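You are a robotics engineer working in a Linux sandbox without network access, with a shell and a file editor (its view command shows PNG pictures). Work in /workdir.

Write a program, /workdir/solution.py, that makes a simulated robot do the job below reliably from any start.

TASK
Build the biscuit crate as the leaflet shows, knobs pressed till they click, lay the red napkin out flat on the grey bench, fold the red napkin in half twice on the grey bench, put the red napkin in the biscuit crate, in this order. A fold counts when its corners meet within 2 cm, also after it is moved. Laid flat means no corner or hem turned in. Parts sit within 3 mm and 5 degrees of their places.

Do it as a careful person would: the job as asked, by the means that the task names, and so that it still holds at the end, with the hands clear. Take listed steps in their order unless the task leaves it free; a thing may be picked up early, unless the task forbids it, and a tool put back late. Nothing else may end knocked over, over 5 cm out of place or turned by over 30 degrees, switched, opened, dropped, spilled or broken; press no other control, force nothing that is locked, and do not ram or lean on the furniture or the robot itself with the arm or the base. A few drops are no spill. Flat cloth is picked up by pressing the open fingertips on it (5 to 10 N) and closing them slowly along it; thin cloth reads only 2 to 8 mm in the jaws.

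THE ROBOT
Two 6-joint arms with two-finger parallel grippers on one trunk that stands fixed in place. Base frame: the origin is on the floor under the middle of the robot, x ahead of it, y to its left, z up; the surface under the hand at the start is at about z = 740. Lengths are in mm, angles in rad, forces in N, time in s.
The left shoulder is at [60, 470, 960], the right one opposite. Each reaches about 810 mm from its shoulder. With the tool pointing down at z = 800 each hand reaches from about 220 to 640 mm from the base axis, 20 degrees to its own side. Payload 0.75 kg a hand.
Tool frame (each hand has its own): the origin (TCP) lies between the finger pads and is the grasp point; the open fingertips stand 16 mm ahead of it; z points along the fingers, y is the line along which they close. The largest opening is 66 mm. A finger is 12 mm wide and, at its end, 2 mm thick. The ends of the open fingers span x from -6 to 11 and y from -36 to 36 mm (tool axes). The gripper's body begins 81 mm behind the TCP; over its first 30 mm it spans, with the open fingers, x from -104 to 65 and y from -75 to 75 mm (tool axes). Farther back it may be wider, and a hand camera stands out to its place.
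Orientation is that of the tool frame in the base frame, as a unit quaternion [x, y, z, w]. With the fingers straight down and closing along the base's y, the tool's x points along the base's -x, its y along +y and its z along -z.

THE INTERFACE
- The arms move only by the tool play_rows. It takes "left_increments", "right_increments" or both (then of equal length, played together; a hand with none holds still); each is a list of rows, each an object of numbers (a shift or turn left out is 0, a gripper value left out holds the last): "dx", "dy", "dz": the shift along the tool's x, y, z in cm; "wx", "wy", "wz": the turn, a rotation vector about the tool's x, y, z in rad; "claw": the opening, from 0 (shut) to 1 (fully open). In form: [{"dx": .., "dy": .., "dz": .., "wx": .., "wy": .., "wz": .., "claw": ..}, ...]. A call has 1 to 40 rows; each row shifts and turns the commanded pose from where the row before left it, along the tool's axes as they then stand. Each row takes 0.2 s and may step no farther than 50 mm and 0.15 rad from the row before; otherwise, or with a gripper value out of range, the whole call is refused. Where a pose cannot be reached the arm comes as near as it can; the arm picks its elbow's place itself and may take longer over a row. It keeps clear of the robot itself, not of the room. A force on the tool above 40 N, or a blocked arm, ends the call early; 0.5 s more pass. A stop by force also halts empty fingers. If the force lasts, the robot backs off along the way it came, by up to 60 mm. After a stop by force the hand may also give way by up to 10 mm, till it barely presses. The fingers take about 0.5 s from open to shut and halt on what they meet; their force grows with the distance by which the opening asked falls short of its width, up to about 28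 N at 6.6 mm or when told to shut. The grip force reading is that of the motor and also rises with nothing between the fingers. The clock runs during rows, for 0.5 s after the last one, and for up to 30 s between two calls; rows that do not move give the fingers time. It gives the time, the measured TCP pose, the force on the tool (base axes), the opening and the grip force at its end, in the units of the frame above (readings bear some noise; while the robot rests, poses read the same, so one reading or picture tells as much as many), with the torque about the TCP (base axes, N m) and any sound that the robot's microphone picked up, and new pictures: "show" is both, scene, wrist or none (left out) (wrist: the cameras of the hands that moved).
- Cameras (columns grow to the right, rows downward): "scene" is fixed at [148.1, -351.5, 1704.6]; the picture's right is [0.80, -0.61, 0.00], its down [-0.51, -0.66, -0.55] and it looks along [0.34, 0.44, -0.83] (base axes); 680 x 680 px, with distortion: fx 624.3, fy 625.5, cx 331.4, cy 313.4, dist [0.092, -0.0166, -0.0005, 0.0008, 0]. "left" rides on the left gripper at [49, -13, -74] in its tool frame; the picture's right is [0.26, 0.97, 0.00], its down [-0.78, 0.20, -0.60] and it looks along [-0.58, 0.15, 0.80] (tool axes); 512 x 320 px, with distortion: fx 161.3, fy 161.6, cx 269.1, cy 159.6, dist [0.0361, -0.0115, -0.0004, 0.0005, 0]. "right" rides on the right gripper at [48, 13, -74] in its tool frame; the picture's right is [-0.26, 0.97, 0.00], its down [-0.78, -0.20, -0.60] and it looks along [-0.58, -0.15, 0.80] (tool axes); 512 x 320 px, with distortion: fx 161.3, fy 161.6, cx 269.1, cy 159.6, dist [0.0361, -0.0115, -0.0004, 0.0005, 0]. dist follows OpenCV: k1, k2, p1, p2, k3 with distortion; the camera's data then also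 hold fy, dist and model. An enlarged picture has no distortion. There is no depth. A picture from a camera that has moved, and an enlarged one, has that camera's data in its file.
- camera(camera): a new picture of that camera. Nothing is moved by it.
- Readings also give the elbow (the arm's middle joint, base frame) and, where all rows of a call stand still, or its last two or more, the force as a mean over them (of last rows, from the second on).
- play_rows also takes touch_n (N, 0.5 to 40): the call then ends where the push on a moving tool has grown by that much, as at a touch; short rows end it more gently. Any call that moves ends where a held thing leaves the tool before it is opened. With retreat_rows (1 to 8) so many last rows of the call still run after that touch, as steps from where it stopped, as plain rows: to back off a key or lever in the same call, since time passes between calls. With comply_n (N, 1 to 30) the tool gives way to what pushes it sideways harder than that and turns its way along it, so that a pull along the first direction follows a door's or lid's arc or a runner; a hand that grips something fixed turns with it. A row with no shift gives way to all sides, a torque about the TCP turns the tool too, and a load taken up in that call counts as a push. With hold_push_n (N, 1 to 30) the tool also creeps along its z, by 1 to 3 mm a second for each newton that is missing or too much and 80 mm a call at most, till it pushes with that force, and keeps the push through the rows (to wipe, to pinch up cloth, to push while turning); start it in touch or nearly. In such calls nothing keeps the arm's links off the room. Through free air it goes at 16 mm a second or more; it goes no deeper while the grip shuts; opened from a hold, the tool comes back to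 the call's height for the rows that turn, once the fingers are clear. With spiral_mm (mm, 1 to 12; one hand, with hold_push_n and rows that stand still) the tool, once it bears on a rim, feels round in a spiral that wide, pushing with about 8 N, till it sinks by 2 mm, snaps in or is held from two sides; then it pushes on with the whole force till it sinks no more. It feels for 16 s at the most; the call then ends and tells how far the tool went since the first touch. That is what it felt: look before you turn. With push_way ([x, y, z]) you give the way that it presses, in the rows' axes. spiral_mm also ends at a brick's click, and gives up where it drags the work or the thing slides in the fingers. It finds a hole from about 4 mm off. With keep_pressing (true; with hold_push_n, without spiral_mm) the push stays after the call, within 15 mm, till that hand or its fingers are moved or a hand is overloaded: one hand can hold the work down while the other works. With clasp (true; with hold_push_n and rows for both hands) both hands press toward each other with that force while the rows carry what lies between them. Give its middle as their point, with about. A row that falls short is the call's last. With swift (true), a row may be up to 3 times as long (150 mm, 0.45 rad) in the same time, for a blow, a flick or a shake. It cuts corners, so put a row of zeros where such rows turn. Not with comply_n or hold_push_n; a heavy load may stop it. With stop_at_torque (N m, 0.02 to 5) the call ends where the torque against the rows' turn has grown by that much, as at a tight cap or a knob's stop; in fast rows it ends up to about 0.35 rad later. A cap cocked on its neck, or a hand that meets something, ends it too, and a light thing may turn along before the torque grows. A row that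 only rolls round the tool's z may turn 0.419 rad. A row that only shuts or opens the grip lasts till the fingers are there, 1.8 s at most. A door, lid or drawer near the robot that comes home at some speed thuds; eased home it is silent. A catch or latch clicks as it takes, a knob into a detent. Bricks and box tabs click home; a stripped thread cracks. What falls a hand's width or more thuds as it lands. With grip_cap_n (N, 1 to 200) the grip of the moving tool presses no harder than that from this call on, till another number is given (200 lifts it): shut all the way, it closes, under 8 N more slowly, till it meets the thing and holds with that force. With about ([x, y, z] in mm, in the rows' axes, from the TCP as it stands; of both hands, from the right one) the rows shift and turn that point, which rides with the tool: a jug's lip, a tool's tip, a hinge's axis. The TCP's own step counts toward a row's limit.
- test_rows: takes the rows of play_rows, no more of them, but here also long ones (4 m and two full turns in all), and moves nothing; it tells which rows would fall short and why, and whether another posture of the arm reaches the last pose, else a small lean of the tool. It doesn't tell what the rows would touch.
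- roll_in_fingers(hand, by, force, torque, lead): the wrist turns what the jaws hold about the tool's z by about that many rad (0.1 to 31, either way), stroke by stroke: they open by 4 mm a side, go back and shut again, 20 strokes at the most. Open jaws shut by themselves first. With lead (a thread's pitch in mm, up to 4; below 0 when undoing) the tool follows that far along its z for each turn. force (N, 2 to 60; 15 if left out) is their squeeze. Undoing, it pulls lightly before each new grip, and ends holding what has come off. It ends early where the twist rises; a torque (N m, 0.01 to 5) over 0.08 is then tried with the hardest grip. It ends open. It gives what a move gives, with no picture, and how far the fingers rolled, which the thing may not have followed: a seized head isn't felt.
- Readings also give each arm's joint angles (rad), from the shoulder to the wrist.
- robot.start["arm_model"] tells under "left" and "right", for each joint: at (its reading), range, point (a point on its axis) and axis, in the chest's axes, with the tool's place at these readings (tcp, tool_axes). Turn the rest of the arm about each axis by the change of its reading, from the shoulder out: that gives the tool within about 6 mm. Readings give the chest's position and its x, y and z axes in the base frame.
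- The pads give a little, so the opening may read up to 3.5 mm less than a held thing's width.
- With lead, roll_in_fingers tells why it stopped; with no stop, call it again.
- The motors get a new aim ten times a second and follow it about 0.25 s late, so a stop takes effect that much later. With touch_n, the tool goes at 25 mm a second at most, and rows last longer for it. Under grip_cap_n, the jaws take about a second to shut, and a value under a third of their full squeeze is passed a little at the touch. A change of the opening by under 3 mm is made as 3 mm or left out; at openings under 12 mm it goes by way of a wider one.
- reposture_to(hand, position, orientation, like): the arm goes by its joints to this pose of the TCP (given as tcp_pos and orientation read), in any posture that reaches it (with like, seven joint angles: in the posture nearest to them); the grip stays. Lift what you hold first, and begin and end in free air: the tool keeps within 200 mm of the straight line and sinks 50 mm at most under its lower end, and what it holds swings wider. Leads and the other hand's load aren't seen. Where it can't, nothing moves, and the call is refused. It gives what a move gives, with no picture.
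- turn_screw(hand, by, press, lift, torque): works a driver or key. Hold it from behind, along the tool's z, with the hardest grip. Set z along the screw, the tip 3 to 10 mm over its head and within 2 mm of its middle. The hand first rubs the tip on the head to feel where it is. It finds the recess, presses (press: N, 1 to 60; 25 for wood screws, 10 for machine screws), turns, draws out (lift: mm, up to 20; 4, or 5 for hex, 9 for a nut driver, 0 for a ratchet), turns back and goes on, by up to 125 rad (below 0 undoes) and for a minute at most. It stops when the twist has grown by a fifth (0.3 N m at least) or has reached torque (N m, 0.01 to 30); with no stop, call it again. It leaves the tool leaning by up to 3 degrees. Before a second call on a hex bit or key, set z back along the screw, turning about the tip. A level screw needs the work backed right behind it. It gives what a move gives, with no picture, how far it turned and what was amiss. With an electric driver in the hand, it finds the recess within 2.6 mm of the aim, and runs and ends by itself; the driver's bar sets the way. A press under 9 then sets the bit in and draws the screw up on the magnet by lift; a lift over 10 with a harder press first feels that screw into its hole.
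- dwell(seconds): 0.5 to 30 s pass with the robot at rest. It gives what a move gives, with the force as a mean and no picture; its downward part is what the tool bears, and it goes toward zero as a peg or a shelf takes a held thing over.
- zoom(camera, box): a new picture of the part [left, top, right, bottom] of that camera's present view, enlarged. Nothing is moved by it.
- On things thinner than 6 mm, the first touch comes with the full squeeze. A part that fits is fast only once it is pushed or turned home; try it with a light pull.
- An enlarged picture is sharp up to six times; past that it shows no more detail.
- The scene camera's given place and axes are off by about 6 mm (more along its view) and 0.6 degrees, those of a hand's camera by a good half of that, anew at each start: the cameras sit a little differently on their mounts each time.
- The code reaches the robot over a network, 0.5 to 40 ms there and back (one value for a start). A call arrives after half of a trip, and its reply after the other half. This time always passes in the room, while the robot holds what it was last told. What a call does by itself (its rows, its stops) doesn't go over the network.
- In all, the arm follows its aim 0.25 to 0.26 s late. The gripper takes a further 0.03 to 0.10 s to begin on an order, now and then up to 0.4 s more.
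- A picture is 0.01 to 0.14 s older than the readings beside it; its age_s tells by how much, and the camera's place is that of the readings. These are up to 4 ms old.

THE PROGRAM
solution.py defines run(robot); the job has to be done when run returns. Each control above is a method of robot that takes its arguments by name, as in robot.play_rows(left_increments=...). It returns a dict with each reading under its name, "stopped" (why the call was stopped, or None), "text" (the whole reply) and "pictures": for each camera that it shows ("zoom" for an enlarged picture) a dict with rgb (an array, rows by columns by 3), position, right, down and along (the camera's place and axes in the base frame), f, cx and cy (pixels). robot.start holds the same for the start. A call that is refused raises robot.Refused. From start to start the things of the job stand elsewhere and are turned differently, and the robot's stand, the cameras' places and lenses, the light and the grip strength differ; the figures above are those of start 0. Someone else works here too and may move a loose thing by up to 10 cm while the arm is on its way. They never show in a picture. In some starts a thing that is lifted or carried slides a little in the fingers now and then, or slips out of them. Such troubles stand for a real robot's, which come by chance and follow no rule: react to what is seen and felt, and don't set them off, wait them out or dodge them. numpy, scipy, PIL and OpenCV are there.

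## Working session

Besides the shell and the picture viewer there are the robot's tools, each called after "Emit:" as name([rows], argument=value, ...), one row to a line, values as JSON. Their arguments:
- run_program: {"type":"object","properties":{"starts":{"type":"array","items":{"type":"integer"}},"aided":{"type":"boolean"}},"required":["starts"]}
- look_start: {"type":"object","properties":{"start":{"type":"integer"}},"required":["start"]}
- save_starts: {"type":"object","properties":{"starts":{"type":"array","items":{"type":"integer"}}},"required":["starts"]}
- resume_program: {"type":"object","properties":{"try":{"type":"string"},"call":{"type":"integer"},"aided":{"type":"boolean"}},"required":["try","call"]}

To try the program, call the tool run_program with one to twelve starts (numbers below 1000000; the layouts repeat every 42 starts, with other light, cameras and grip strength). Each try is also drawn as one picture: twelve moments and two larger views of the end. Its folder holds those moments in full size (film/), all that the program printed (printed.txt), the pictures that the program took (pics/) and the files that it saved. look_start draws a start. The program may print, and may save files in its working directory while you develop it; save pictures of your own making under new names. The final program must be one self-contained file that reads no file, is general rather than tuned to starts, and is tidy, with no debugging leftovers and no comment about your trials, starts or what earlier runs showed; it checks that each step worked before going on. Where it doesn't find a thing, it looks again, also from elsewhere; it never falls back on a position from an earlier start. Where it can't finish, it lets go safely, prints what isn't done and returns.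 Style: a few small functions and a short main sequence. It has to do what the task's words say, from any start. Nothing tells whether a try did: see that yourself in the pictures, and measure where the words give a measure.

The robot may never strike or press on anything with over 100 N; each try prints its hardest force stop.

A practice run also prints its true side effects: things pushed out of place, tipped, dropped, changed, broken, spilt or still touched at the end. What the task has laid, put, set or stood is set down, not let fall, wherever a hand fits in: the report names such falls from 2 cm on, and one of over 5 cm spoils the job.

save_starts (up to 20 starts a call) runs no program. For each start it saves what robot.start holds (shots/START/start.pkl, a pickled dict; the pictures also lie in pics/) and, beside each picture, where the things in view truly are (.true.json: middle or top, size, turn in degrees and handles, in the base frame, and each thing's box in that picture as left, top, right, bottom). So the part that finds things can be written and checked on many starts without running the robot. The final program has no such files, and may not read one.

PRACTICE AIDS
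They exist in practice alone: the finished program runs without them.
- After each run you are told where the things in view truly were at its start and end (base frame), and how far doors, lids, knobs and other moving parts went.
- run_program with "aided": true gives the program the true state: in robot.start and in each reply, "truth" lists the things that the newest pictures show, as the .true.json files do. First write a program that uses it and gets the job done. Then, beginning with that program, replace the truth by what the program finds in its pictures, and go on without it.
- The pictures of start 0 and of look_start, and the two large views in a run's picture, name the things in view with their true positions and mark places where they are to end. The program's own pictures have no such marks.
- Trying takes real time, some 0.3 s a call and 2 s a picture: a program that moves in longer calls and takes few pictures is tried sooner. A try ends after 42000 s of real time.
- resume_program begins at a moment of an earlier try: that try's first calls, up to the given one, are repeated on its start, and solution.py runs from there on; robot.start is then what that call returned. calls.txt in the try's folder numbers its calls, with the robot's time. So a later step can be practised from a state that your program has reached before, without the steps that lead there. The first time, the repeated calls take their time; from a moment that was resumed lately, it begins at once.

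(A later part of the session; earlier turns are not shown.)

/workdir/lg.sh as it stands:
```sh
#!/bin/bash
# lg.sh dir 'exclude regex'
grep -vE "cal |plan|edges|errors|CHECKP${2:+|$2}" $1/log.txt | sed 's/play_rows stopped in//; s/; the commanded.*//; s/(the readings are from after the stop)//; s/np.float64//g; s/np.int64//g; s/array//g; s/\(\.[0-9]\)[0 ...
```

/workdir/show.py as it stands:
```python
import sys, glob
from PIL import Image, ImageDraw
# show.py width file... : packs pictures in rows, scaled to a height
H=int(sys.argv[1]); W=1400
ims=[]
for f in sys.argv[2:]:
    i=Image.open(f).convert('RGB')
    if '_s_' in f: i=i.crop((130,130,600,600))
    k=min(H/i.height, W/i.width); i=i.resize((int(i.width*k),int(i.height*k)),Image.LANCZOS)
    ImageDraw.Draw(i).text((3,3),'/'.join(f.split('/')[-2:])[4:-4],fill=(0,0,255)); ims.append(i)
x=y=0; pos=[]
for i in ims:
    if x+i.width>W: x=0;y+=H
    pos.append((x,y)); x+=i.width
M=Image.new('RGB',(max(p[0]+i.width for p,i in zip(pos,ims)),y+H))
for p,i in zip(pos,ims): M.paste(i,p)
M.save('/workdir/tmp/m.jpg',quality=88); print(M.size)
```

```bash
cd /workdir && ./lg.sh runs/087_start3 'straddle|drag' | tail -n 130
```

```text
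 166 #144    NAP aside [[576, -344, 741], [676, -231, 741], [698, -310, 773], [658, -419, 788]] 0.25 788.00
 166 #144 in lane 0.00 29052.00
 221 #180 ==== step 0
 231 #189    NAP round [[576, -344, 741], [676, -231, 741], [698, -310, 773], [658, -419, 788]] 0.25 788.00
 231 #189    squares 11 area 0.27
 231 #189    tips [84.5  8.  70.9 12.3] off 482.50
 231 #189 CORNERS [(0.15, ([ 661., -234.]), -120, (0))]
 231 #189 take hem inf None 0
 231 #189 take best 3.54 right (([ 646.5, -258.6,  741. ]), -30.0)
 256 #200   SCOOPED 30.00 [2.4] [2.2] [5.3]
 269 #203    NAP hung [[314, 132, 881], [321, 134, 1169], [280, 167, 929], [385, 168, 780]] 0.15 1197.00
 278 #206    NAP kite [[390, -23, 741], [570, -226, 864], [418, -117, 741], [470, 88, 741]] 0.40 876.00
 281 #209 KITE 340.96 [473.5 120.5 741. ] flanks [(0.14, ([ 420., -130.]))] hems 4
 281 #209 take best inf left (([ 433.1, -104.4,  741. ]), -28.0)
 281 #209 take best 4.46 left (([414.8,  15.5, 741. ]), -26.5)
 309 #219    STOP  row 8 (left hand): the force on the tool passed its limit at 46 N 
 312 #221   SCOOPED 30.00 [1.9] [1.9] [0.1]
 326 #225    NAP tri [[324, -120, 749], [564, -151, 769], [351, -139, 774], [409, -46, 741]] 0.31 790.00
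 332 #230 apex [350.5 -98.5 741. ] []
 332 #230 take best 6.28 left (([ 357.3, -110.5,  741. ]), 13.4)
 342 #237 apex [ 347.5 -101.5  741. ] [(0.19, ([ 338., -103.]))]
 342 #237 take best 5.16 left (([ 357.9, -124.6,  741. ]), 41.9)
 361 #249    NAP round [[322, -122, 753], [575, -153, 767], [352, -140, 774], [409, -46, 741]] 0.31 781.00
 361 #249    squares 16 area 0.32
 361 #249    tips [ 16.2   8.4 112.3  87. ] off 317.50
 361 #249 CORNERS [(0.14, ([ 344., -229.]), -4, (1))]
 361 #249 take hem inf None 0
 361 #249 take best 1.19 right (([ 346.5, -200.1,  741. ]), -4.0)
 386 #260   SCOOPED 30.00 [2.2] [2.2] [14.1]
 396 #263    NAP hung [[348, 225, 826], [388, 164, 886], [360, 119, 1179], [286, 143, 1042]] 0.10 1203.00
 402 #266    NAP shaken [[340, 226, 826], [384, 169, 886], [360, 122, 1180], [287, 134, 1045]] 0.10 1204.00
 411 #269    NAP kite [[494, 100, 741], [483, -12, 741], [603, -231, 843], [485, -166, 742]] 0.32 878.00
 414 #272 KITE 312.85 [491.5  96.5 741. ] flanks [] hems 6
 414 #272 take best inf None None
 414 #272 take best 4.96 left (([428.1,  -4. , 741. ]), -27.2)
 441 #282    STOP  row 11 (left hand): the held thing left the tool
 444 #284   SCOOPED 30.00 [1.9] [1.3] [23.8]
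 458 #288    NAP tri [[536, 197, 741], [471, 78, 748], [601, -167, 744], [534, -14, 741]] 0.31 792.00
 464 #293 apex [478.   72.5 741. ] [(0.12, ([472.,  72.]))]
 464 #293 take best 0.74 left (([488.2,  48.5, 741. ]), 33.9)
 490 #304    STOP  row 6 (left hand): the held thing left the tool
 491 #305   SCOOPED 30.00 [4.3] [1.6] [23.9]
 491 #305 lay out [11, 75]
 498 #308    NAP hang2 [[608, 23, 760], [595, 154, 1068], [608, -151, 1061], [634, -172, 946]] 0.15 1095.00
 506 #309    STOP  row 39 (right hand): the held thing left the tool
 517 #318    NAP round [[582, 31, 741], [277, 142, 741], [343, -172, 741], [442, -137, 762]] 0.59 772.00
 517 #318    squares 39 area 0.60
 517 #318    tips [  9.5 115.  120.9   1.3] off 144.00
 517 #318 CORNERS [(0.11, ([583.,  30.]), 148, (2)), (0.16, ([271., 131.]), -72, (0))]
 517 #318 take hem inf None 0
 517 #318 take best 2.04 left (([280. , 103.4, 741. ]), 17.9)
 542 #328    STOP  row 11 (left hand): the held thing left the tool
 544 #330   SCOOPED 30.00 [2.1] [2.1] [1.8]
 553 #333    NAP hung [[303, -171, 882], [292, -122, 1167], [324, -117, 928], [312, -222, 799]] 0.13 1190.00
 563 #336    NAP kite [[427, 41, 741], [556, 226, 877], [503, 125, 744], [416, -81, 762]] 0.38 877.00
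 566 #339 KITE 333.83 [404.5 -82.  741. ] flanks [] hems 1
 566 #339 take best inf None None
 566 #339 take best 4.24 right (([485.5, -60. , 741. ]), -236.4)
 590 #349    STOP  row 11 (right hand): the held thing left the tool
 591 #350    STOP  row 2 (right hand): the held thing left the tool
 592 #351    STOP  row 2 (right hand): the held thing left the tool
 595 #353   SCOOPED 30.00 [1.9] [1.9] [24.0]
 609 #357    NAP tri [[443, -89, 741], [561, 164, 787], [361, 28, 753], [557, -210, 752]] 0.50 788.00
 614 #362 apex [367.   21.5 741. ] [(0.09, ([358.,  34.]))]
 614 #362 take best 0.63 right (([383.1,  48. , 741. ]), -60.0)
 640 #373    STOP  row 4 (right hand): the held thing left the tool
 641 #374   SCOOPED 30.00 [2.7] [1.9] [0.8]
 641 #374 lay out [-75, -1]
 649 #377    NAP hang2 [[584, 187, 781], [566, 135, 1082], [595, -153, 1075], [628, -98, 762]] 0.10 1092.00
 666 #386    NAP round [[561, 180, 741], [261, 136, 748], [284, -146, 745], [596, -98, 762]] 0.83 772.00
 666 #386    squares 48 area 0.86
 666 #386    tips [ 7.7 11.8  7.7  7. ] off 56.00
 666 #386 STRETCH [2, 1] [ -5.5 -19.5  29.5 -60.   53.5 -13.   24.5  27.5]
 692 #402    NAP round [[632, 155, 745], [308, 164, 746], [303, -165, 745], [619, -147, 762]] 0.94 762.00
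 692 #402    squares 63 area 0.99
 692 #402    tips [10.2 13.5  2.5  4.1] off 21.00
 692 #402 STRETCH [3, 0] [-25.   -1.5  10.   -7.5  -2.    6.5 -20.5   3.5]
 716 #418    NAP round [[620, 156, 747], [291, 166, 747], [282, -165, 747], [597, -151, 762]] 0.97 762.00
 716 #418    squares 64 area 1.02
 716 #418    flat: ripple 8.97 missing 6.00 [7. 7.]
 716 #418 ==== step 1
 720 #422    NAP laid1 [[620, 156, 747], [291, 166, 747], [282, -165, 747], [597, -151, 762]] 0.97 762.00
 720 #422       gaps [329, 466, 308, 331, 441, 316]
 720 #422    squares 64 area 1.02
 720 #422    flat: ripple 8.93 missing 6.00 [7. 7.]
 744 #435    STOP  row 11 (left hand): the held thing left the tool
 747 #437    STOP  row 4 (right hand): the held thing left the tool
 748 #438   SCOOPED 30.00 [2.2, 2.9] [1.9, 1.9] [0.5, 1.0]
 748 #439    NAP scooped [[607, 155, 741], [306, 162, 783], [302, -166, 779], [580, -153, 762]] 0.91 783.00
 748 #439       gaps [304, 444, 310, 328, 418, 279]
 748 #440 far [ 596.6 -169.3  741. ] [609.9 157.1 741. ]
 755 #442    NAP over [[610, 154, 742], [563, 164, 781], [554, -163, 781], [578, -153, 762]] 0.49 781.00
 755 #442       gaps [62, 324, 309, 327, 318, 32]
 758 #444 ==== step 2
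 766 #450    NAP laid2 [[610, 154, 741], [546, 155, 772], [534, -163, 759], [577, -153, 762]] 0.49 772.00
 766 #450       gaps [71, 326, 309, 318, 310, 44]
 766 #450 NEAT 2 [-8.1 -1.2  2.6 13.5] fill 1.02 squares 21
 797 #466    NAP laid2 [[630, -55, 741], [620, 8, 772], [306, -24, 759], [322, -66, 762]] 0.49 772.00
 797 #466       gaps [71, 326, 309, 316, 307, 45]
 797 #466 NEAT 2 [-7.7 10.3 -2.6 12.1] fill 1.01 squares 18
 822 #479   JAM right 12.90
 825 #481   JAM right 12.30
 828 #483   JAM right 12.30
 833 #486    STOP  row 4 (left hand): the held thing left the tool
 835 #487   SCOOPED 48 [5.0, 9.8] [3.0, 3.0] [1.7, 0.5]
 835 #488    NAP scooped [[612, -55, 741], [601, 8, 772], [343, -18, 789], [337, -59, 791]] 0.43 792.00
 835 #488       gaps [71, 276, 280, 260, 273, 41]
 835 #489 far [614.9 -58.6 741. ] [604.6 112.2 741. ]
 841 #491    NAP over [[614, -54, 741], [601, 9, 772], [551, -11, 803], [546, -55, 789]] 0.26 803.00
 841 #491       gaps [71, 98, 83, 62, 86, 46]
 844 #493 ==== step 3
 852 #499    NAP laid4 [[614, -55, 741], [608, 24, 754], [604, -2, 745], [559, -47, 765]] 0.27 765.00
 852 #499       gaps [80, 54, 61, 28, 87, 67]
 852 #499 NEAT 4 [3.3 6.3 9.  9. ] fill 1.01 squares 13
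 874 #512    NAP laid4 [[488, -143, 741], [498, -64, 755], [488, -89, 745], [433, -125, 764]] 0.27 764.00
 874 #512       gaps [81, 54, 62, 29, 90, 68]
 874 #512 NEAT 4 [ 6.1  8.1  8.4 11.4] fill 1.01 squares 13
 895 #522    STOP  row 16 (right hand): the held thing left the tool
 898 #524   SCOOPED 54 [3.1] [3.1] [0.9]
 898 #525    NAP scooped [[462, -115, 768], [506, -73, 760], [493, -93, 766], [433, -138, 776]] 0.25 782.00
 898 #525       gaps [61, 38, 38, 25, 99, 76]
 905 #528    NAP hang [[390, -19, 1057], [458, -23, 1015], [425, -7, 1061], [410, 23, 815]] 0.11 1073.00
 905 #528       gaps [80, 37, 246, 59, 211, 248]
 913 #531 crate 0 0.73 [ 5.2 -4.2  0. ]
 924 #534    NAP laid [[417, -461, 782], [451, -414, 793], [450, -447, 774], [318, -327, 751]] 0.22 794.00
 924 #534       gaps [59, 37, 169, 38, 164, 180]
 930 #540    NAP in [[445, -496, 751], [450, -416, 794], [454, -449, 756], [318, -327, 751]] 0.24 794.00
 930 #540       gaps [91, 48, 211, 50, 165, 183]
 930 #540 NEAT 4 [-26.6   6.   51.4  76.3] fill 0.84 squares 11
 930 #540 FAILED the napkin does not lie folded in the crate
```

```bash
cd /workdir && d=runs/087_start3; ls $d | grep jpg | tr '\n' ' '; python3 show.py 300 $(ls $d/v0*look.jpg | tail -n 24)
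```

```text
h0091_look.jpg h0119_look.jpg h0192_look.jpg h0212_look.jpg h0233_look.jpg h0240_look.jpg h0252_look.jpg h0275_look.jpg h0296_look.jpg h0321_look.jpg h0342_look.jpg h0365_look.jpg h0426_look.jpg h0427_look.jpg h0470_look.jpg h0471_look.jpg h0515_look.jpg v0005_survey.jpg v0086_look.jpg v0114_look.jpg v0138_look.jpg v0142_look.jpg v0183_look.jpg v0187_look.jpg v0209_look.jpg v0230_look.jpg v0237_look.jpg v0247_look.jpg v0272_look.jpg v0293_look.jpg v0308_s_hang2.jpg v0316_look.jpg v0339_look.jpg v0362_look.jpg v0377_s_hang2.jpg v0384_look.jpg v0400_look.jpg v0416_look.jpg v0420_look.jpg v0440_look.jpg v0448_look.jpg v0464_look.jpg v0489_look.jpg v0497_look.jpg v0510_look.jpg v0526_look.jpg v0539_look.jpg (1200, 1800)
```

View /workdir/tmp/m.jpg

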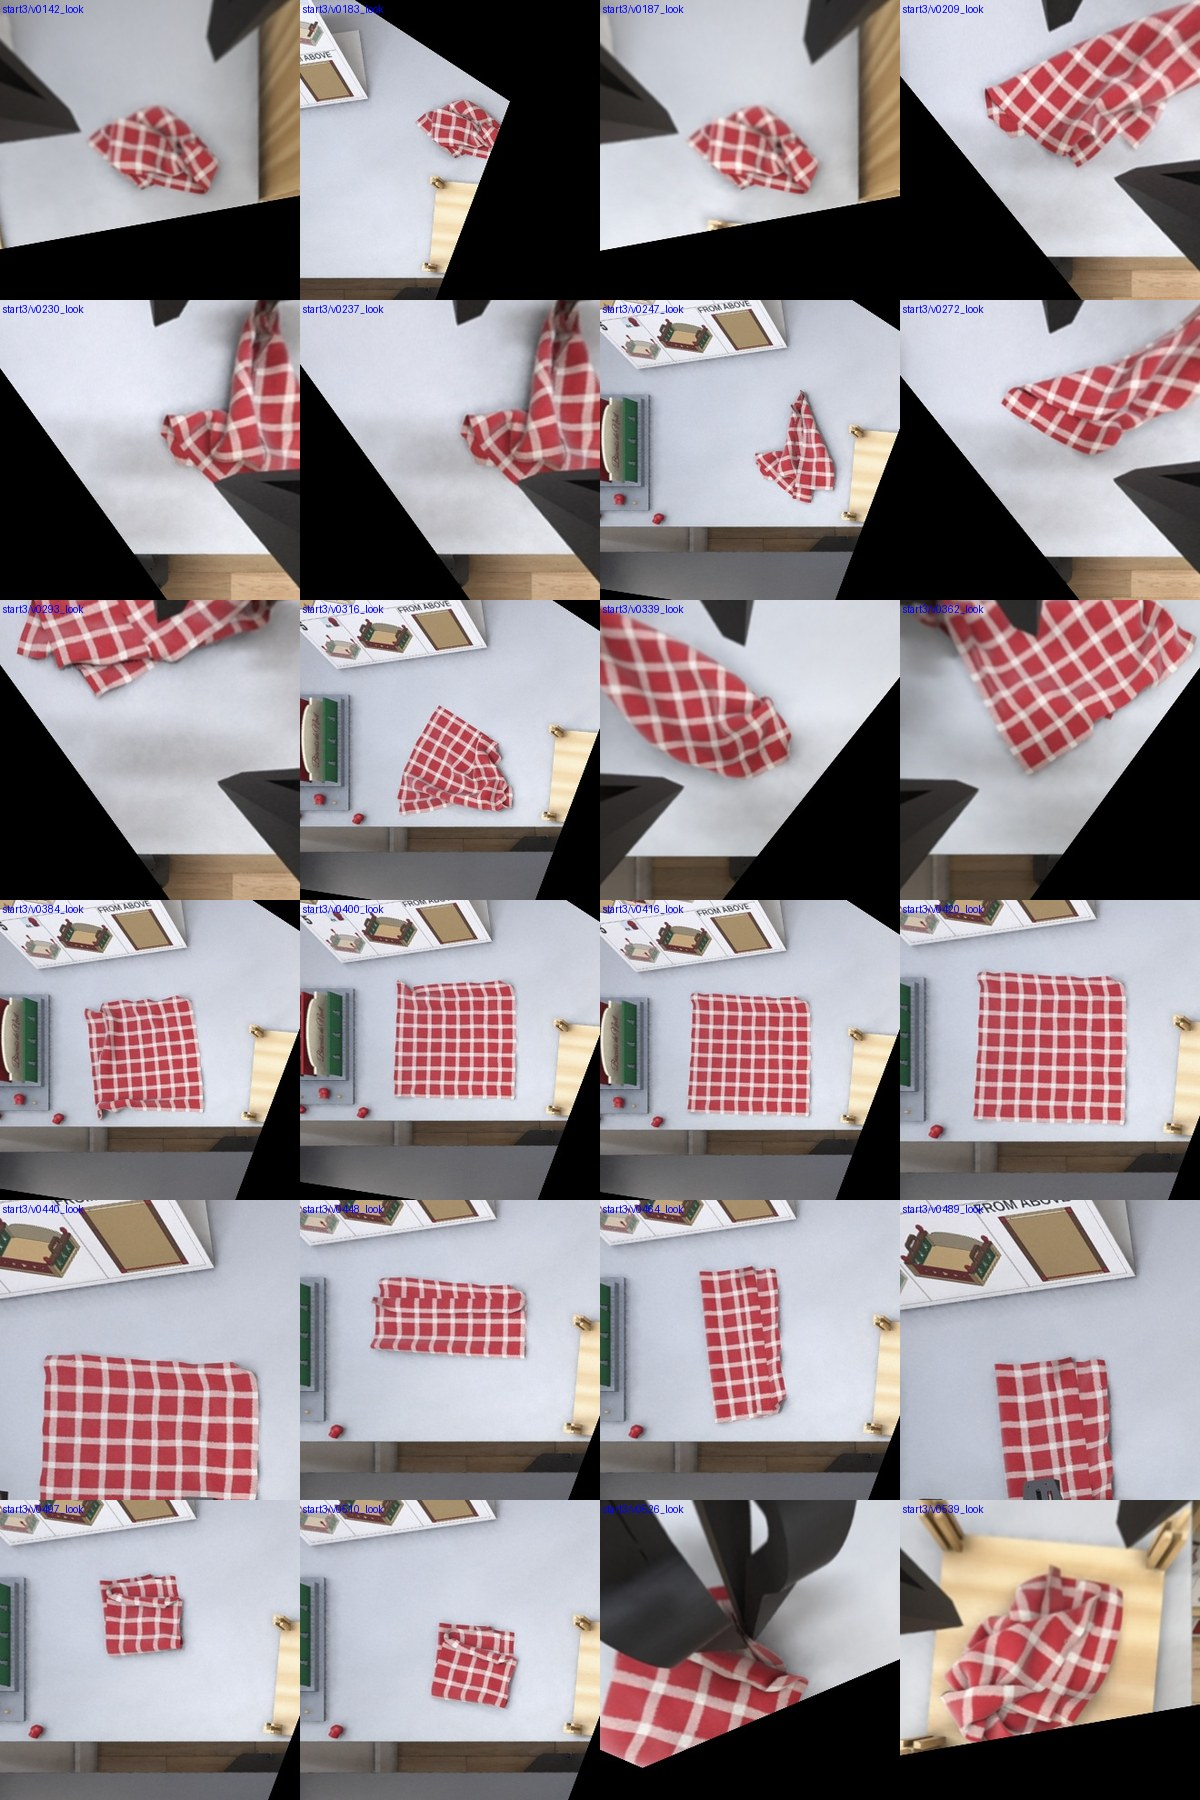

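```bash
cd /workdir && ./lg.sh runs/087_start16 'straddle|drag|take best inf None|take hem inf|squares|tips' | tail -n 90; python3 show.py 300 $(ls runs/087_start16/v0*look.jpg | tail -n 20)
```

```text
 113 #120    NAP aside [[619, -257, 741], [657, -274, 744], [616, -501, 758], [680, -417, 746]] 0.24 793.00
 113 #120 in lane 0.00 27931.50
 169 #156 ==== step 0
 179 #165    NAP round [[619, -257, 741], [657, -274, 744], [616, -501, 758], [680, -417, 746]] 0.24 793.00
 179 #165 CORNERS [(0.18, ([ 582., -228.]), -108, (3))]
 179 #165 take best 3.02 right (([ 572.5, -255.1,  741. ]), -18.0)
 203 #175    STOP  row 11 (right hand): the held thing left the tool
 206 #177   SCOOPED 30.00 [2.7] [2.3] [2.0]
 217 #180    NAP hung [[352, 185, 1198], [371, 108, 950], [359, 154, 779], [358, 172, 897]] 0.08 1209.00
 226 #183    NAP kite [[601, -172, 837], [526, -13, 772], [430, 73, 747], [446, -35, 742]] 0.26 876.00
 230 #186 KITE 306.39 [433.   66.5 741. ] flanks [] hems 0
 230 #186 take best 2.93 left (([419.,  39., 741.]), 1.9)
 256 #196    STOP  row 11 (left hand): the held thing left the tool
 259 #198   SCOOPED 30.00 [1.5] [2.1] [0.1]
 276 #205    NAP hung [[596, -166, 741], [530, -18, 763], [429, 70, 748], [444, -38, 742]] 0.28 784.00
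 286 #208    NAP kite [[596, -166, 741], [530, -18, 763], [429, 70, 748], [444, -38, 742]] 0.28 784.00
 289 #211 KITE 448.20 [ 550.  -242.5  741. ] flanks [] hems 6
 289 #211 take best 1.25 right (([ 464.9, -158.5,  741. ]), 41.5)
 315 #222    STOP  row 6 (right hand): the held thing left the tool
 315 #223   SCOOPED 30.00 [4.6] [1.7] [33.1]
 330 #227    NAP tri [[519, -137, 753], [383, -222, 744], [349, -103, 741], [493, -111, 749]] 0.32 782.00
 335 #232 apex [ 350.5 -101.5  741. ] [(0.19, ([362., -74.]))]
 335 #232 take best 3.40 right (([390.1, -83.5, 741. ]), -108.0)
 346 #239 apex [ 353.5 -100.   741. ] []
 346 #239 take best 3.56 right (([355.2, -98.3, 741. ]), -2.8)
 369 #249    STOP  row 11 (right hand): the held thing left the tool
 372 #251   SCOOPED 30.00 [2.1] [2.1] [2.6]
 372 #251 lay out [-75, 38]
 379 #254    NAP hang2 [[563, -145, 758], [595, -79, 778], [618, -167, 1062], [629, -112, 941]] 0.12 1083.00
 399 #263    NAP round [[555, -146, 741], [555, -90, 741], [325, -155, 748], [466, -78, 741]] 0.32 782.00
 399 #263 CORNERS []
 399 #263 take best 3.62 right (([ 323.1, -137.5,  741. ]), -17.6)
 425 #274    STOP  row 6 (right hand): the held thing left the tool
 426 #275   SCOOPED 30.00 [3.8] [2.1] [33.1]
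 435 #278    NAP hung [[359, 170, 793], [380, 233, 927], [317, 144, 1164], [285, 167, 939]] 0.10 1203.00
 444 #281    NAP kite [[431, 84, 741], [530, 20, 749], [561, -217, 861], [487, -92, 741]] 0.34 885.00
 448 #284 KITE 321.31 [421.  77. 741.] flanks [] hems 0
 448 #284 take best 0.52 left (([448.1,  75. , 741. ]), -100.0)
 474 #294    STOP  row 11 (left hand): the held thing left the tool
 477 #296   SCOOPED 30.00 [2.3] [2.3] [1.8]
 494 #303    NAP hung [[318, -132, 1184], [295, -117, 866], [265, -189, 750], [359, -96, 909]] 0.11 1191.00
 504 #306    NAP kite [[582, 213, 871], [482, 85, 740], [350, -121, 742], [491, 99, 741]] 0.37 871.00
 507 #309 KITE 389.97 [ 361. -121.  741.] flanks [] hems 0
 507 #309 take best 3.57 right (([336.6, -92.5, 741. ]), 16.5)
 534 #319    STOP  row 11 (right hand): the held thing left the tool
 537 #321   SCOOPED 30.00 [2.5] [2.5] [2.2]
 555 #328    NAP hung [[379, 209, 752], [354, 131, 913], [326, 127, 1195], [311, 169, 884]] 0.11 1196.00
 564 #331    NAP kite [[426, 149, 741], [454, -99, 741], [572, -207, 886], [439, -28, 743]] 0.34 886.00
 568 #334 KITE 380.86 [410.5 138.5 741. ] flanks [] hems 5
 568 #334 take best 1.20 left (([375. ,  18.5, 741. ]), -18.3)
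 594 #344   JAM left 7.40
 601 #347   SCOOPED 30.00 [2.9] [1.9] [2.0]
 615 #351    NAP tri [[522, 247, 741], [456, 78, 742], [577, -150, 789], [350, -11, 741]] 0.66 789.00
 621 #356 apex [328.  -14.5 741. ] [(0.15, ([318., -25.]))]
 621 #356 take best 1.46 left (([334.5,  -1.5, 741. ]), -36.0)
 645 #366   JAM left 10.80
 651 #369   SCOOPED 30.00 [2.3] [2.3] [2.4]
 651 #369 lay out [-97, 75]
 658 #372    NAP hang2 [[590, 170, 778], [637, -152, 776], [591, -143, 1085], [592, 142, 1070]] 0.20 1085.00
 679 #381    NAP round [[590, 172, 741], [595, -155, 744], [266, -148, 741], [278, 157, 741]] 0.97 757.00
 679 #381 STRETCH [2, 1] [ 32.  -22.5  40.  -10.5  46.    6.5  18.5   9.5]
 705 #397    NAP round [[634, 168, 741], [631, -165, 745], [301, -150, 741], [306, 162, 741]] 0.99 755.00
 705 #397    flat: ripple 8.74 missing 4.80 [7. 7.]
 705 #397 ==== step 1
 710 #401    NAP laid1 [[634, 168, 741], [631, -165, 745], [301, -150, 741], [306, 162, 741]] 0.99 755.00
 710 #401       gaps [333, 460, 328, 330, 461, 312]
 710 #401    flat: ripple 8.84 missing 4.80 [7. 7.]
 734 #414    STOP  row 11 (left hand): the held thing left the tool
 737 #416   SCOOPED 30.00 [2.3, 2.1] [2.3, 2.1] [2.5, 1.2]
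 737 #417    NAP scooped [[601, 185, 741], [614, -146, 745], [312, -154, 777], [317, 161, 751]] 0.90 777.00
 737 #417       gaps [331, 447, 285, 304, 427, 316]
 737 #418 far [ 606.3 -149.7  741. ] [596.7 162.3 741. ]
 744 #420    NAP over [[605, 186, 741], [611, -146, 744], [563, -149, 774], [561, 166, 754]] 0.50 779.00
 744 #420       gaps [332, 339, 50, 57, 316, 316]
 747 #422 ==== step 2
 756 #428    NAP laid2 [[606, 186, 741], [611, -146, 743], [545, -147, 745], [554, 169, 743]] 0.50 760.00
 756 #428       gaps [332, 339, 55, 66, 320, 316]
 788 #444    NAP laid2 [[640, -40, 741], [310, -70, 743], [304, -4, 745], [621, 12, 743]] 0.51 759.00
 788 #444       gaps [331, 338, 55, 66, 322, 317]
 815 #458    STOP  row 3 (right hand): the held thing left the tool
 816 #459   SCOOPED 48 [4.4, 4.8] [4.2, 2.9] [5.8, 0.6]
 816 #460    NAP scooped [[623, -37, 741], [337, -56, 777], [308, 18, 786], [609, 17, 743]] 0.45 790.00
 816 #460       gaps [289, 323, 56, 80, 284, 304]
 816 #461 far [618.2 -45.3 741. ] [603.1 121.1 741. ]
 823 #463    NAP over [[624, -37, 741], [558, -36, 773], [555, 31, 787], [609, 17, 743]] 0.26 788.00
 823 #463       gaps [73, 107, 56, 69, 79, 71]
 826 #465 ==== step 3
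 835 #471    NAP laid4 [[624, -37, 741], [547, -30, 746], [615, 36, 745], [611, 15, 744]] 0.26 772.00
 835 #471       gaps [77, 74, 54, 95, 78, 21]
 835 #471 FAILED the napkin is not neatly folded
(1200, 1500)
```

View /workdir/tmp/m.jpg

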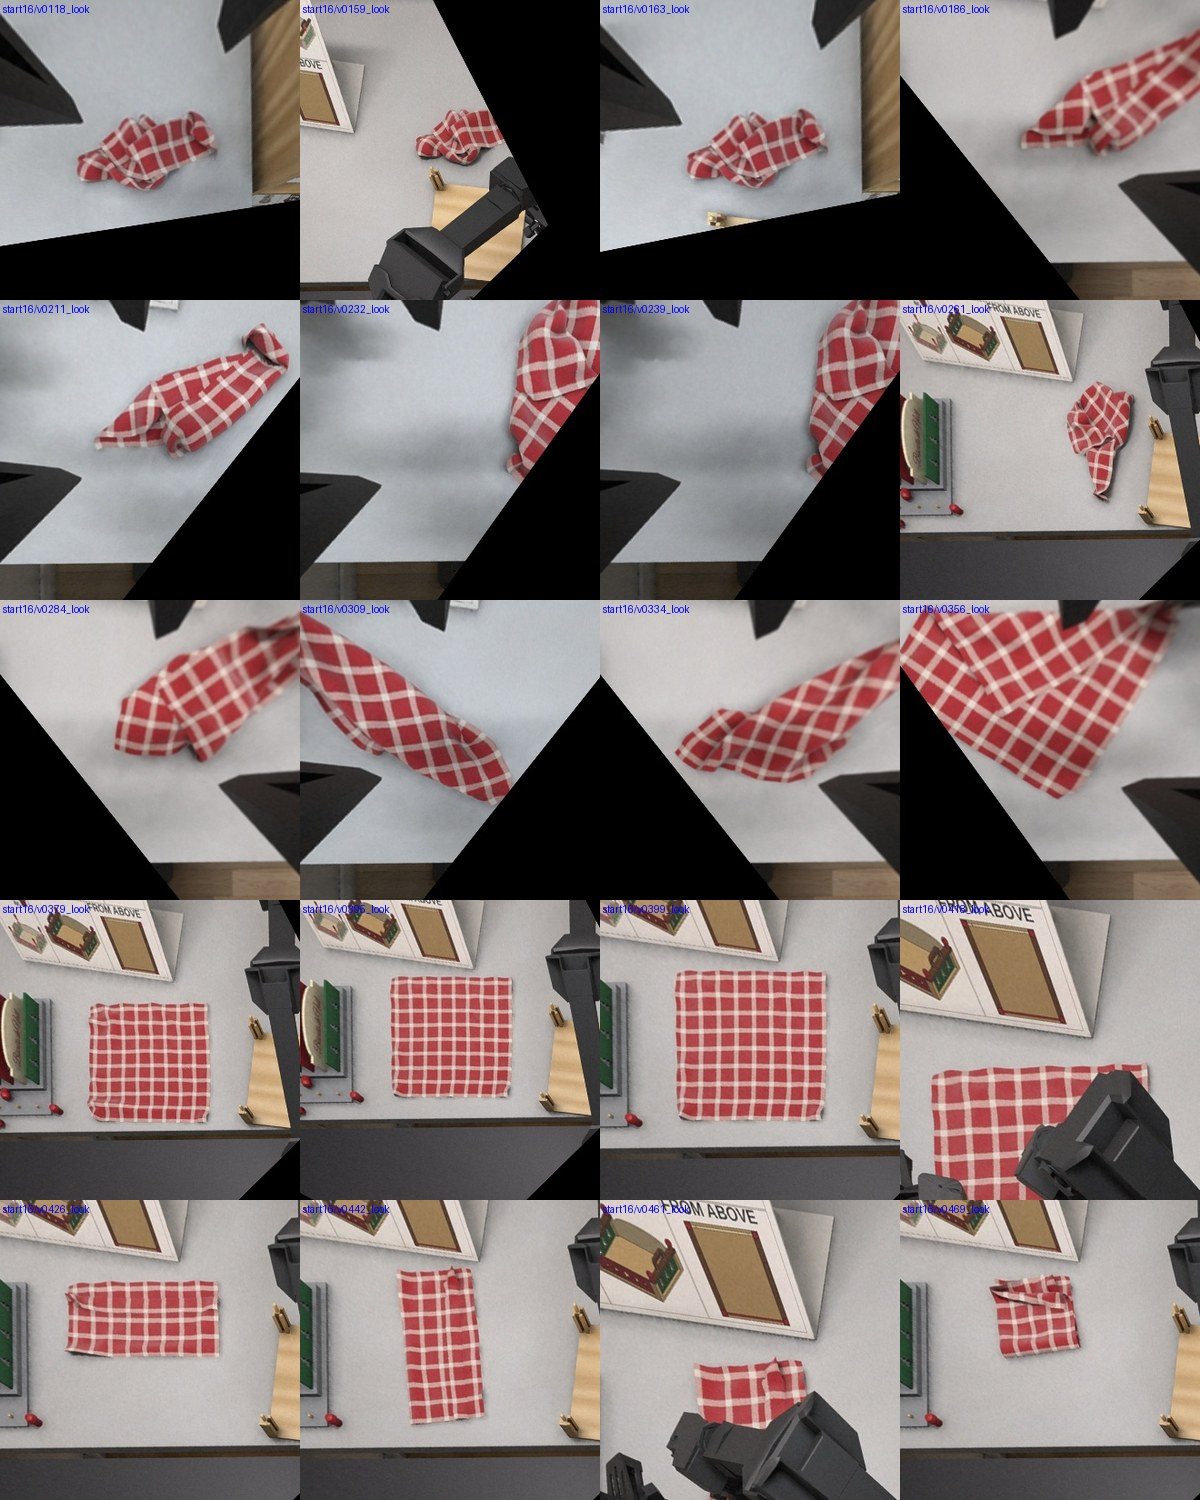

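```bash
cd /workdir && ls -t exp | head -40 | tr '\n' ' '; grep -l "def fold" exp/*.py lib_v*/*.py | tr '\n' ' '; grep -l "gaps" runs/0[5-8]*/log.txt | tr '\n' ' '
```

```text
w1.py w2.py v1.py u5.py u4.py u3.py u2.py u0.py u1.py s8.py zz.py s7.py s6.py s5.py s4.py s3.py s2.py s1.py z3.py z2.py r4.py r3.py r2.py r1.py z1.py z.py f1.py fp.py f2.py fs.py ft.py g1.py n14.py cl2.py n13.py n12.py n11.py n10.py cl.py n8.py exp/fp.py exp/ft.py exp/z.py exp/z2.py exp/zz.py lib_v8/o_fold.py runs/050_start3/log.txt runs/051_start3/log.txt runs/052_start3/log.txt runs/053_start3/log.txt runs/054_start3/log.txt runs/055_start3/log.txt runs/056_start3/log.txt runs/057_start3/log.txt runs/058_start3/log.txt runs/059_start3/log.txt runs/060_start3/log.txt runs/061_start3/log.txt runs/062_start3/log.txt runs/067_start3/log.txt runs/068_start3/log.txt runs/069_start3/log.txt runs/070_start3/log.txt runs/076_start3/log.txt runs/080_start3/log.txt runs/081_start3/log.txt runs/082_start3/log.txt runs/087_start1/log.txt runs/087_start16/log.txt runs/087_start3/log.txt 
```

```bash
cd /workdir && cat exp/zz.py | head -120; for d in 067 068 069 070 076; do echo == $d; ./lg.sh runs/${d}_start3 'straddle' | grep -E "NAP|gaps|SCOOP|PARAM" | head -24; done
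```

```text
def zoomed(cell, at, tag, half=200):
    pic = cell.scene.shoot(cell.scene.box_round(np.asarray(at) + block([-half, half], [-half, half], [0]), cell.scene_eye, 0))
    cv2.imwrite('p%04d_%s.jpg' % (CLOCK[1], tag), pic.rgb[..., ::-1])


def bar(cell, middle, inward, half, up, splay=0):
    """Stances for both hands on the two sides of a point, the cloth leaving them toward a heading."""
    outward = {arm: side_of(arm) * across(inward) for arm in cell.arms}
    return {arm: holding(arm, np.r_[middle[:2], BENCH + up] + half * way, inward, tipped(way, splay)) for arm, way in outward.items()}


def take_end(cell, left, right, inset, layers, inners, splay=None):
    way = unit(left - right)
    hems = {cell.left: (left - inset * way, heading(way) - 90), cell.right: (right + inset * way, heading(way) - 90)}
    return scoop(cell, hems, P['depth'], layers, inners, splay)


def release(cell):
    gaps(cell.robot, 'over'); [rep(a, '  over') for a in cell.arms]; peek(cell.arms, 'over')
    play({a: [a.goal] * 3 for a in cell.arms}, 60); gaps(cell.robot, 'open'); peek(cell.arms, 'open')
    back_off(cell.arms)


def fold_two(cell, look):
    L, R = cell.arms
    C = look.box(); log('corners', C.ravel())
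    SHUT[:] = P['w'], 200
    if not take_end(cell, C[3], C[0], 28, 2, {L: -1, R: 1}, 0.33): return False
    gaps(cell.robot, 'scooped')
    half, inward = np.linalg.norm(C[3] - C[0]) / 2 - 29, heading(C[1] - C[0])
    end = C[1] + (half + 29) * across(inward)
    carry([bar(cell, end - back * level(inward), inward, half, up, 0.33) for back, up in arc(P['depth'], P['last'])], step=12, rest=2)
    release(cell)
    return True


def arc(depth, last):
    radius = SIDE / 2 - depth - 5
    return [(SIDE / 2 + radius * np.cos(a), radius * np.sin(a)) for a in np.radians([35, 65, 92, 122, 148])] + [last]


def side_shot(arm, at, tag, half=32):
    pic = arm.camera.shoot(arm.camera.box_round(np.asarray(at) + block([-half, half], [-half, half], [0, 15]), arm.eye(arm.joints), 0))
    cv2.imwrite('p%04d_%s.jpg' % (CLOCK[1], tag), pic.rgb[..., ::-1])


== 067
   0 #476 PARAMS {'w': 3, 'tilt': 0, 'force': 5, 'depth': 48, 'last': [58, 32]}
 694 #492   SCOOPED 48 [3.1, 3.4] [3.1, 3.3]
 694 #495    NAP scooped [[609, -42, 741], [318, -62, 756], [319, -69, 760], [613, -44, 750]] 0.44 777.00
 694 #495       gaps [292, 292, 10, 8, 296, 295]
 701 #497    NAP over [[609, -42, 741], [556, -39, 756], [556, -47, 759], [612, -45, 750]] 0.25 788.00
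 701 #497       gaps [55, 56, 10, 9, 57, 57]
 702 #501    NAP open [[609, -42, 741], [604, -34, 763], [612, -45, 755], [613, -46, 741]] 0.25 775.00
 702 #501       gaps [24, 15, 6, 16, 27, 14]
 708 #508    NAP fold2 [[609, -42, 741], [603, -34, 763], [612, -46, 755], [613, -46, 741]] 0.25 765.00
 708 #508       gaps [24, 15, 6, 17, 27, 14]
== 068
   0 #476 PARAMS {'w': 2, 'tilt': 0.7, 'force': 3.5, 'depth': 48, 'last': [58, 24]}
 694 #491   SCOOPED 48 [3.4, 10.8] [3.4, 10.0]
 694 #494    NAP scooped [[609, -40, 741], [324, -59, 759], [331, -65, 778], [613, -41, 750]] 0.43 778.00
 694 #494       gaps [286, 282, 10, 21, 290, 284]
 699 #496    NAP over [[609, -40, 741], [497, -10, 762], [520, -43, 832], [613, -41, 750]] 0.27 851.00
 699 #496       gaps [118, 127, 10, 81, 121, 124]
 700 #500    NAP open [[609, -40, 741], [500, -5, 747], [608, -29, 752], [613, -43, 747]] 0.27 780.00
 700 #500       gaps [115, 16, 8, 111, 119, 16]
 706 #507    NAP fold2 [[609, -40, 741], [500, -5, 747], [608, -29, 752], [613, -43, 747]] 0.27 780.00
 706 #507       gaps [115, 16, 8, 111, 119, 16]
== 069
   0 #509 PARAMS {'w': 4, 'tilt': 0.7, 'force': 5, 'depth': 40}
 722 #520   SCOOPED 40 [12.2] [11.5]
 722 #522    NAP scooped [[624, -37, 741], [616, -30, 763], [626, -40, 756], [629, -41, 742]] 0.24 771.00
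 722 #522       gaps [24, 15, 6, 16, 27, 14]
 728 #524    NAP hang [[514, 4, 826], [521, -8, 848], [548, 19, 745], [461, 82, 741]] 0.13 1009.00
 728 #524       gaps [26, 89, 127, 110, 152, 107]
 734 #526    NAP !over [[438, -425, 861], [447, -425, 878], [497, -362, 741], [368, -347, 751]] 0.16 1033.00
 734 #526       gaps [19, 148, 152, 159, 169, 130]
 744 #529    NAP !laid [[425, -419, 751], [444, -411, 751], [553, -306, 741], [371, -335, 751]] 0.25 820.00
 744 #529       gaps [21, 171, 100, 152, 105, 185]
 745 #531    NAP open [[427, -419, 751], [447, -411, 751], [553, -306, 741], [371, -335, 751]] 0.25 819.00
 745 #531       gaps [22, 170, 101, 150, 107, 185]
 750 #534    NAP end [[427, -419, 751], [447, -411, 751], [553, -306, 741], [371, -335, 751]] 0.26 819.00
 750 #534       gaps [22, 170, 101, 150, 107, 185]
== 070
   0 #509 PARAMS {'w': 0, 'tilt': 1, 'force': 6, 'depth': 54}
 721 #520    NAP scooped [[611, -37, 750], [575, -17, 807], [573, -20, 802], [579, -11, 769]] 0.24 807.00
 721 #520       gaps [70, 67, 45, 6, 39, 35]
 728 #522    NAP hang [[541, -26, 804], [483, 56, 1092], [481, 55, 1087], [491, 72, 1058]] 0.14 1092.00
 728 #522       gaps [305, 300, 277, 5, 38, 35]
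 735 #524    NAP over [[404, -359, 842], [328, -309, 1101], [325, -313, 1100], [315, -321, 1066]] 0.11 1101.00
 735 #524       gaps [275, 274, 244, 5, 39, 36]
 746 #527    NAP laid [[442, -393, 750], [426, -396, 807], [423, -401, 806], [414, -408, 772]] 0.22 807.00
 746 #527       gaps [59, 60, 39, 6, 39, 36]
 748 #529    NAP open [[442, -393, 751], [435, -428, 780], [436, -425, 782], [436, -431, 751]] 0.24 788.00
 748 #529       gaps [46, 45, 38, 4, 29, 32]
 752 #532    NAP in [[442, -393, 751], [444, -430, 757], [452, -433, 757], [437, -433, 751]] 0.24 788.00
 752 #532       gaps [38, 42, 40, 9, 10, 16]
== 076
 727 #518    NAP slid [[481, -138, 741], [475, -130, 763], [482, -143, 755], [484, -143, 741]] 0.25 766.00
 727 #518       gaps [24, 15, 6, 17, 27, 14]
```

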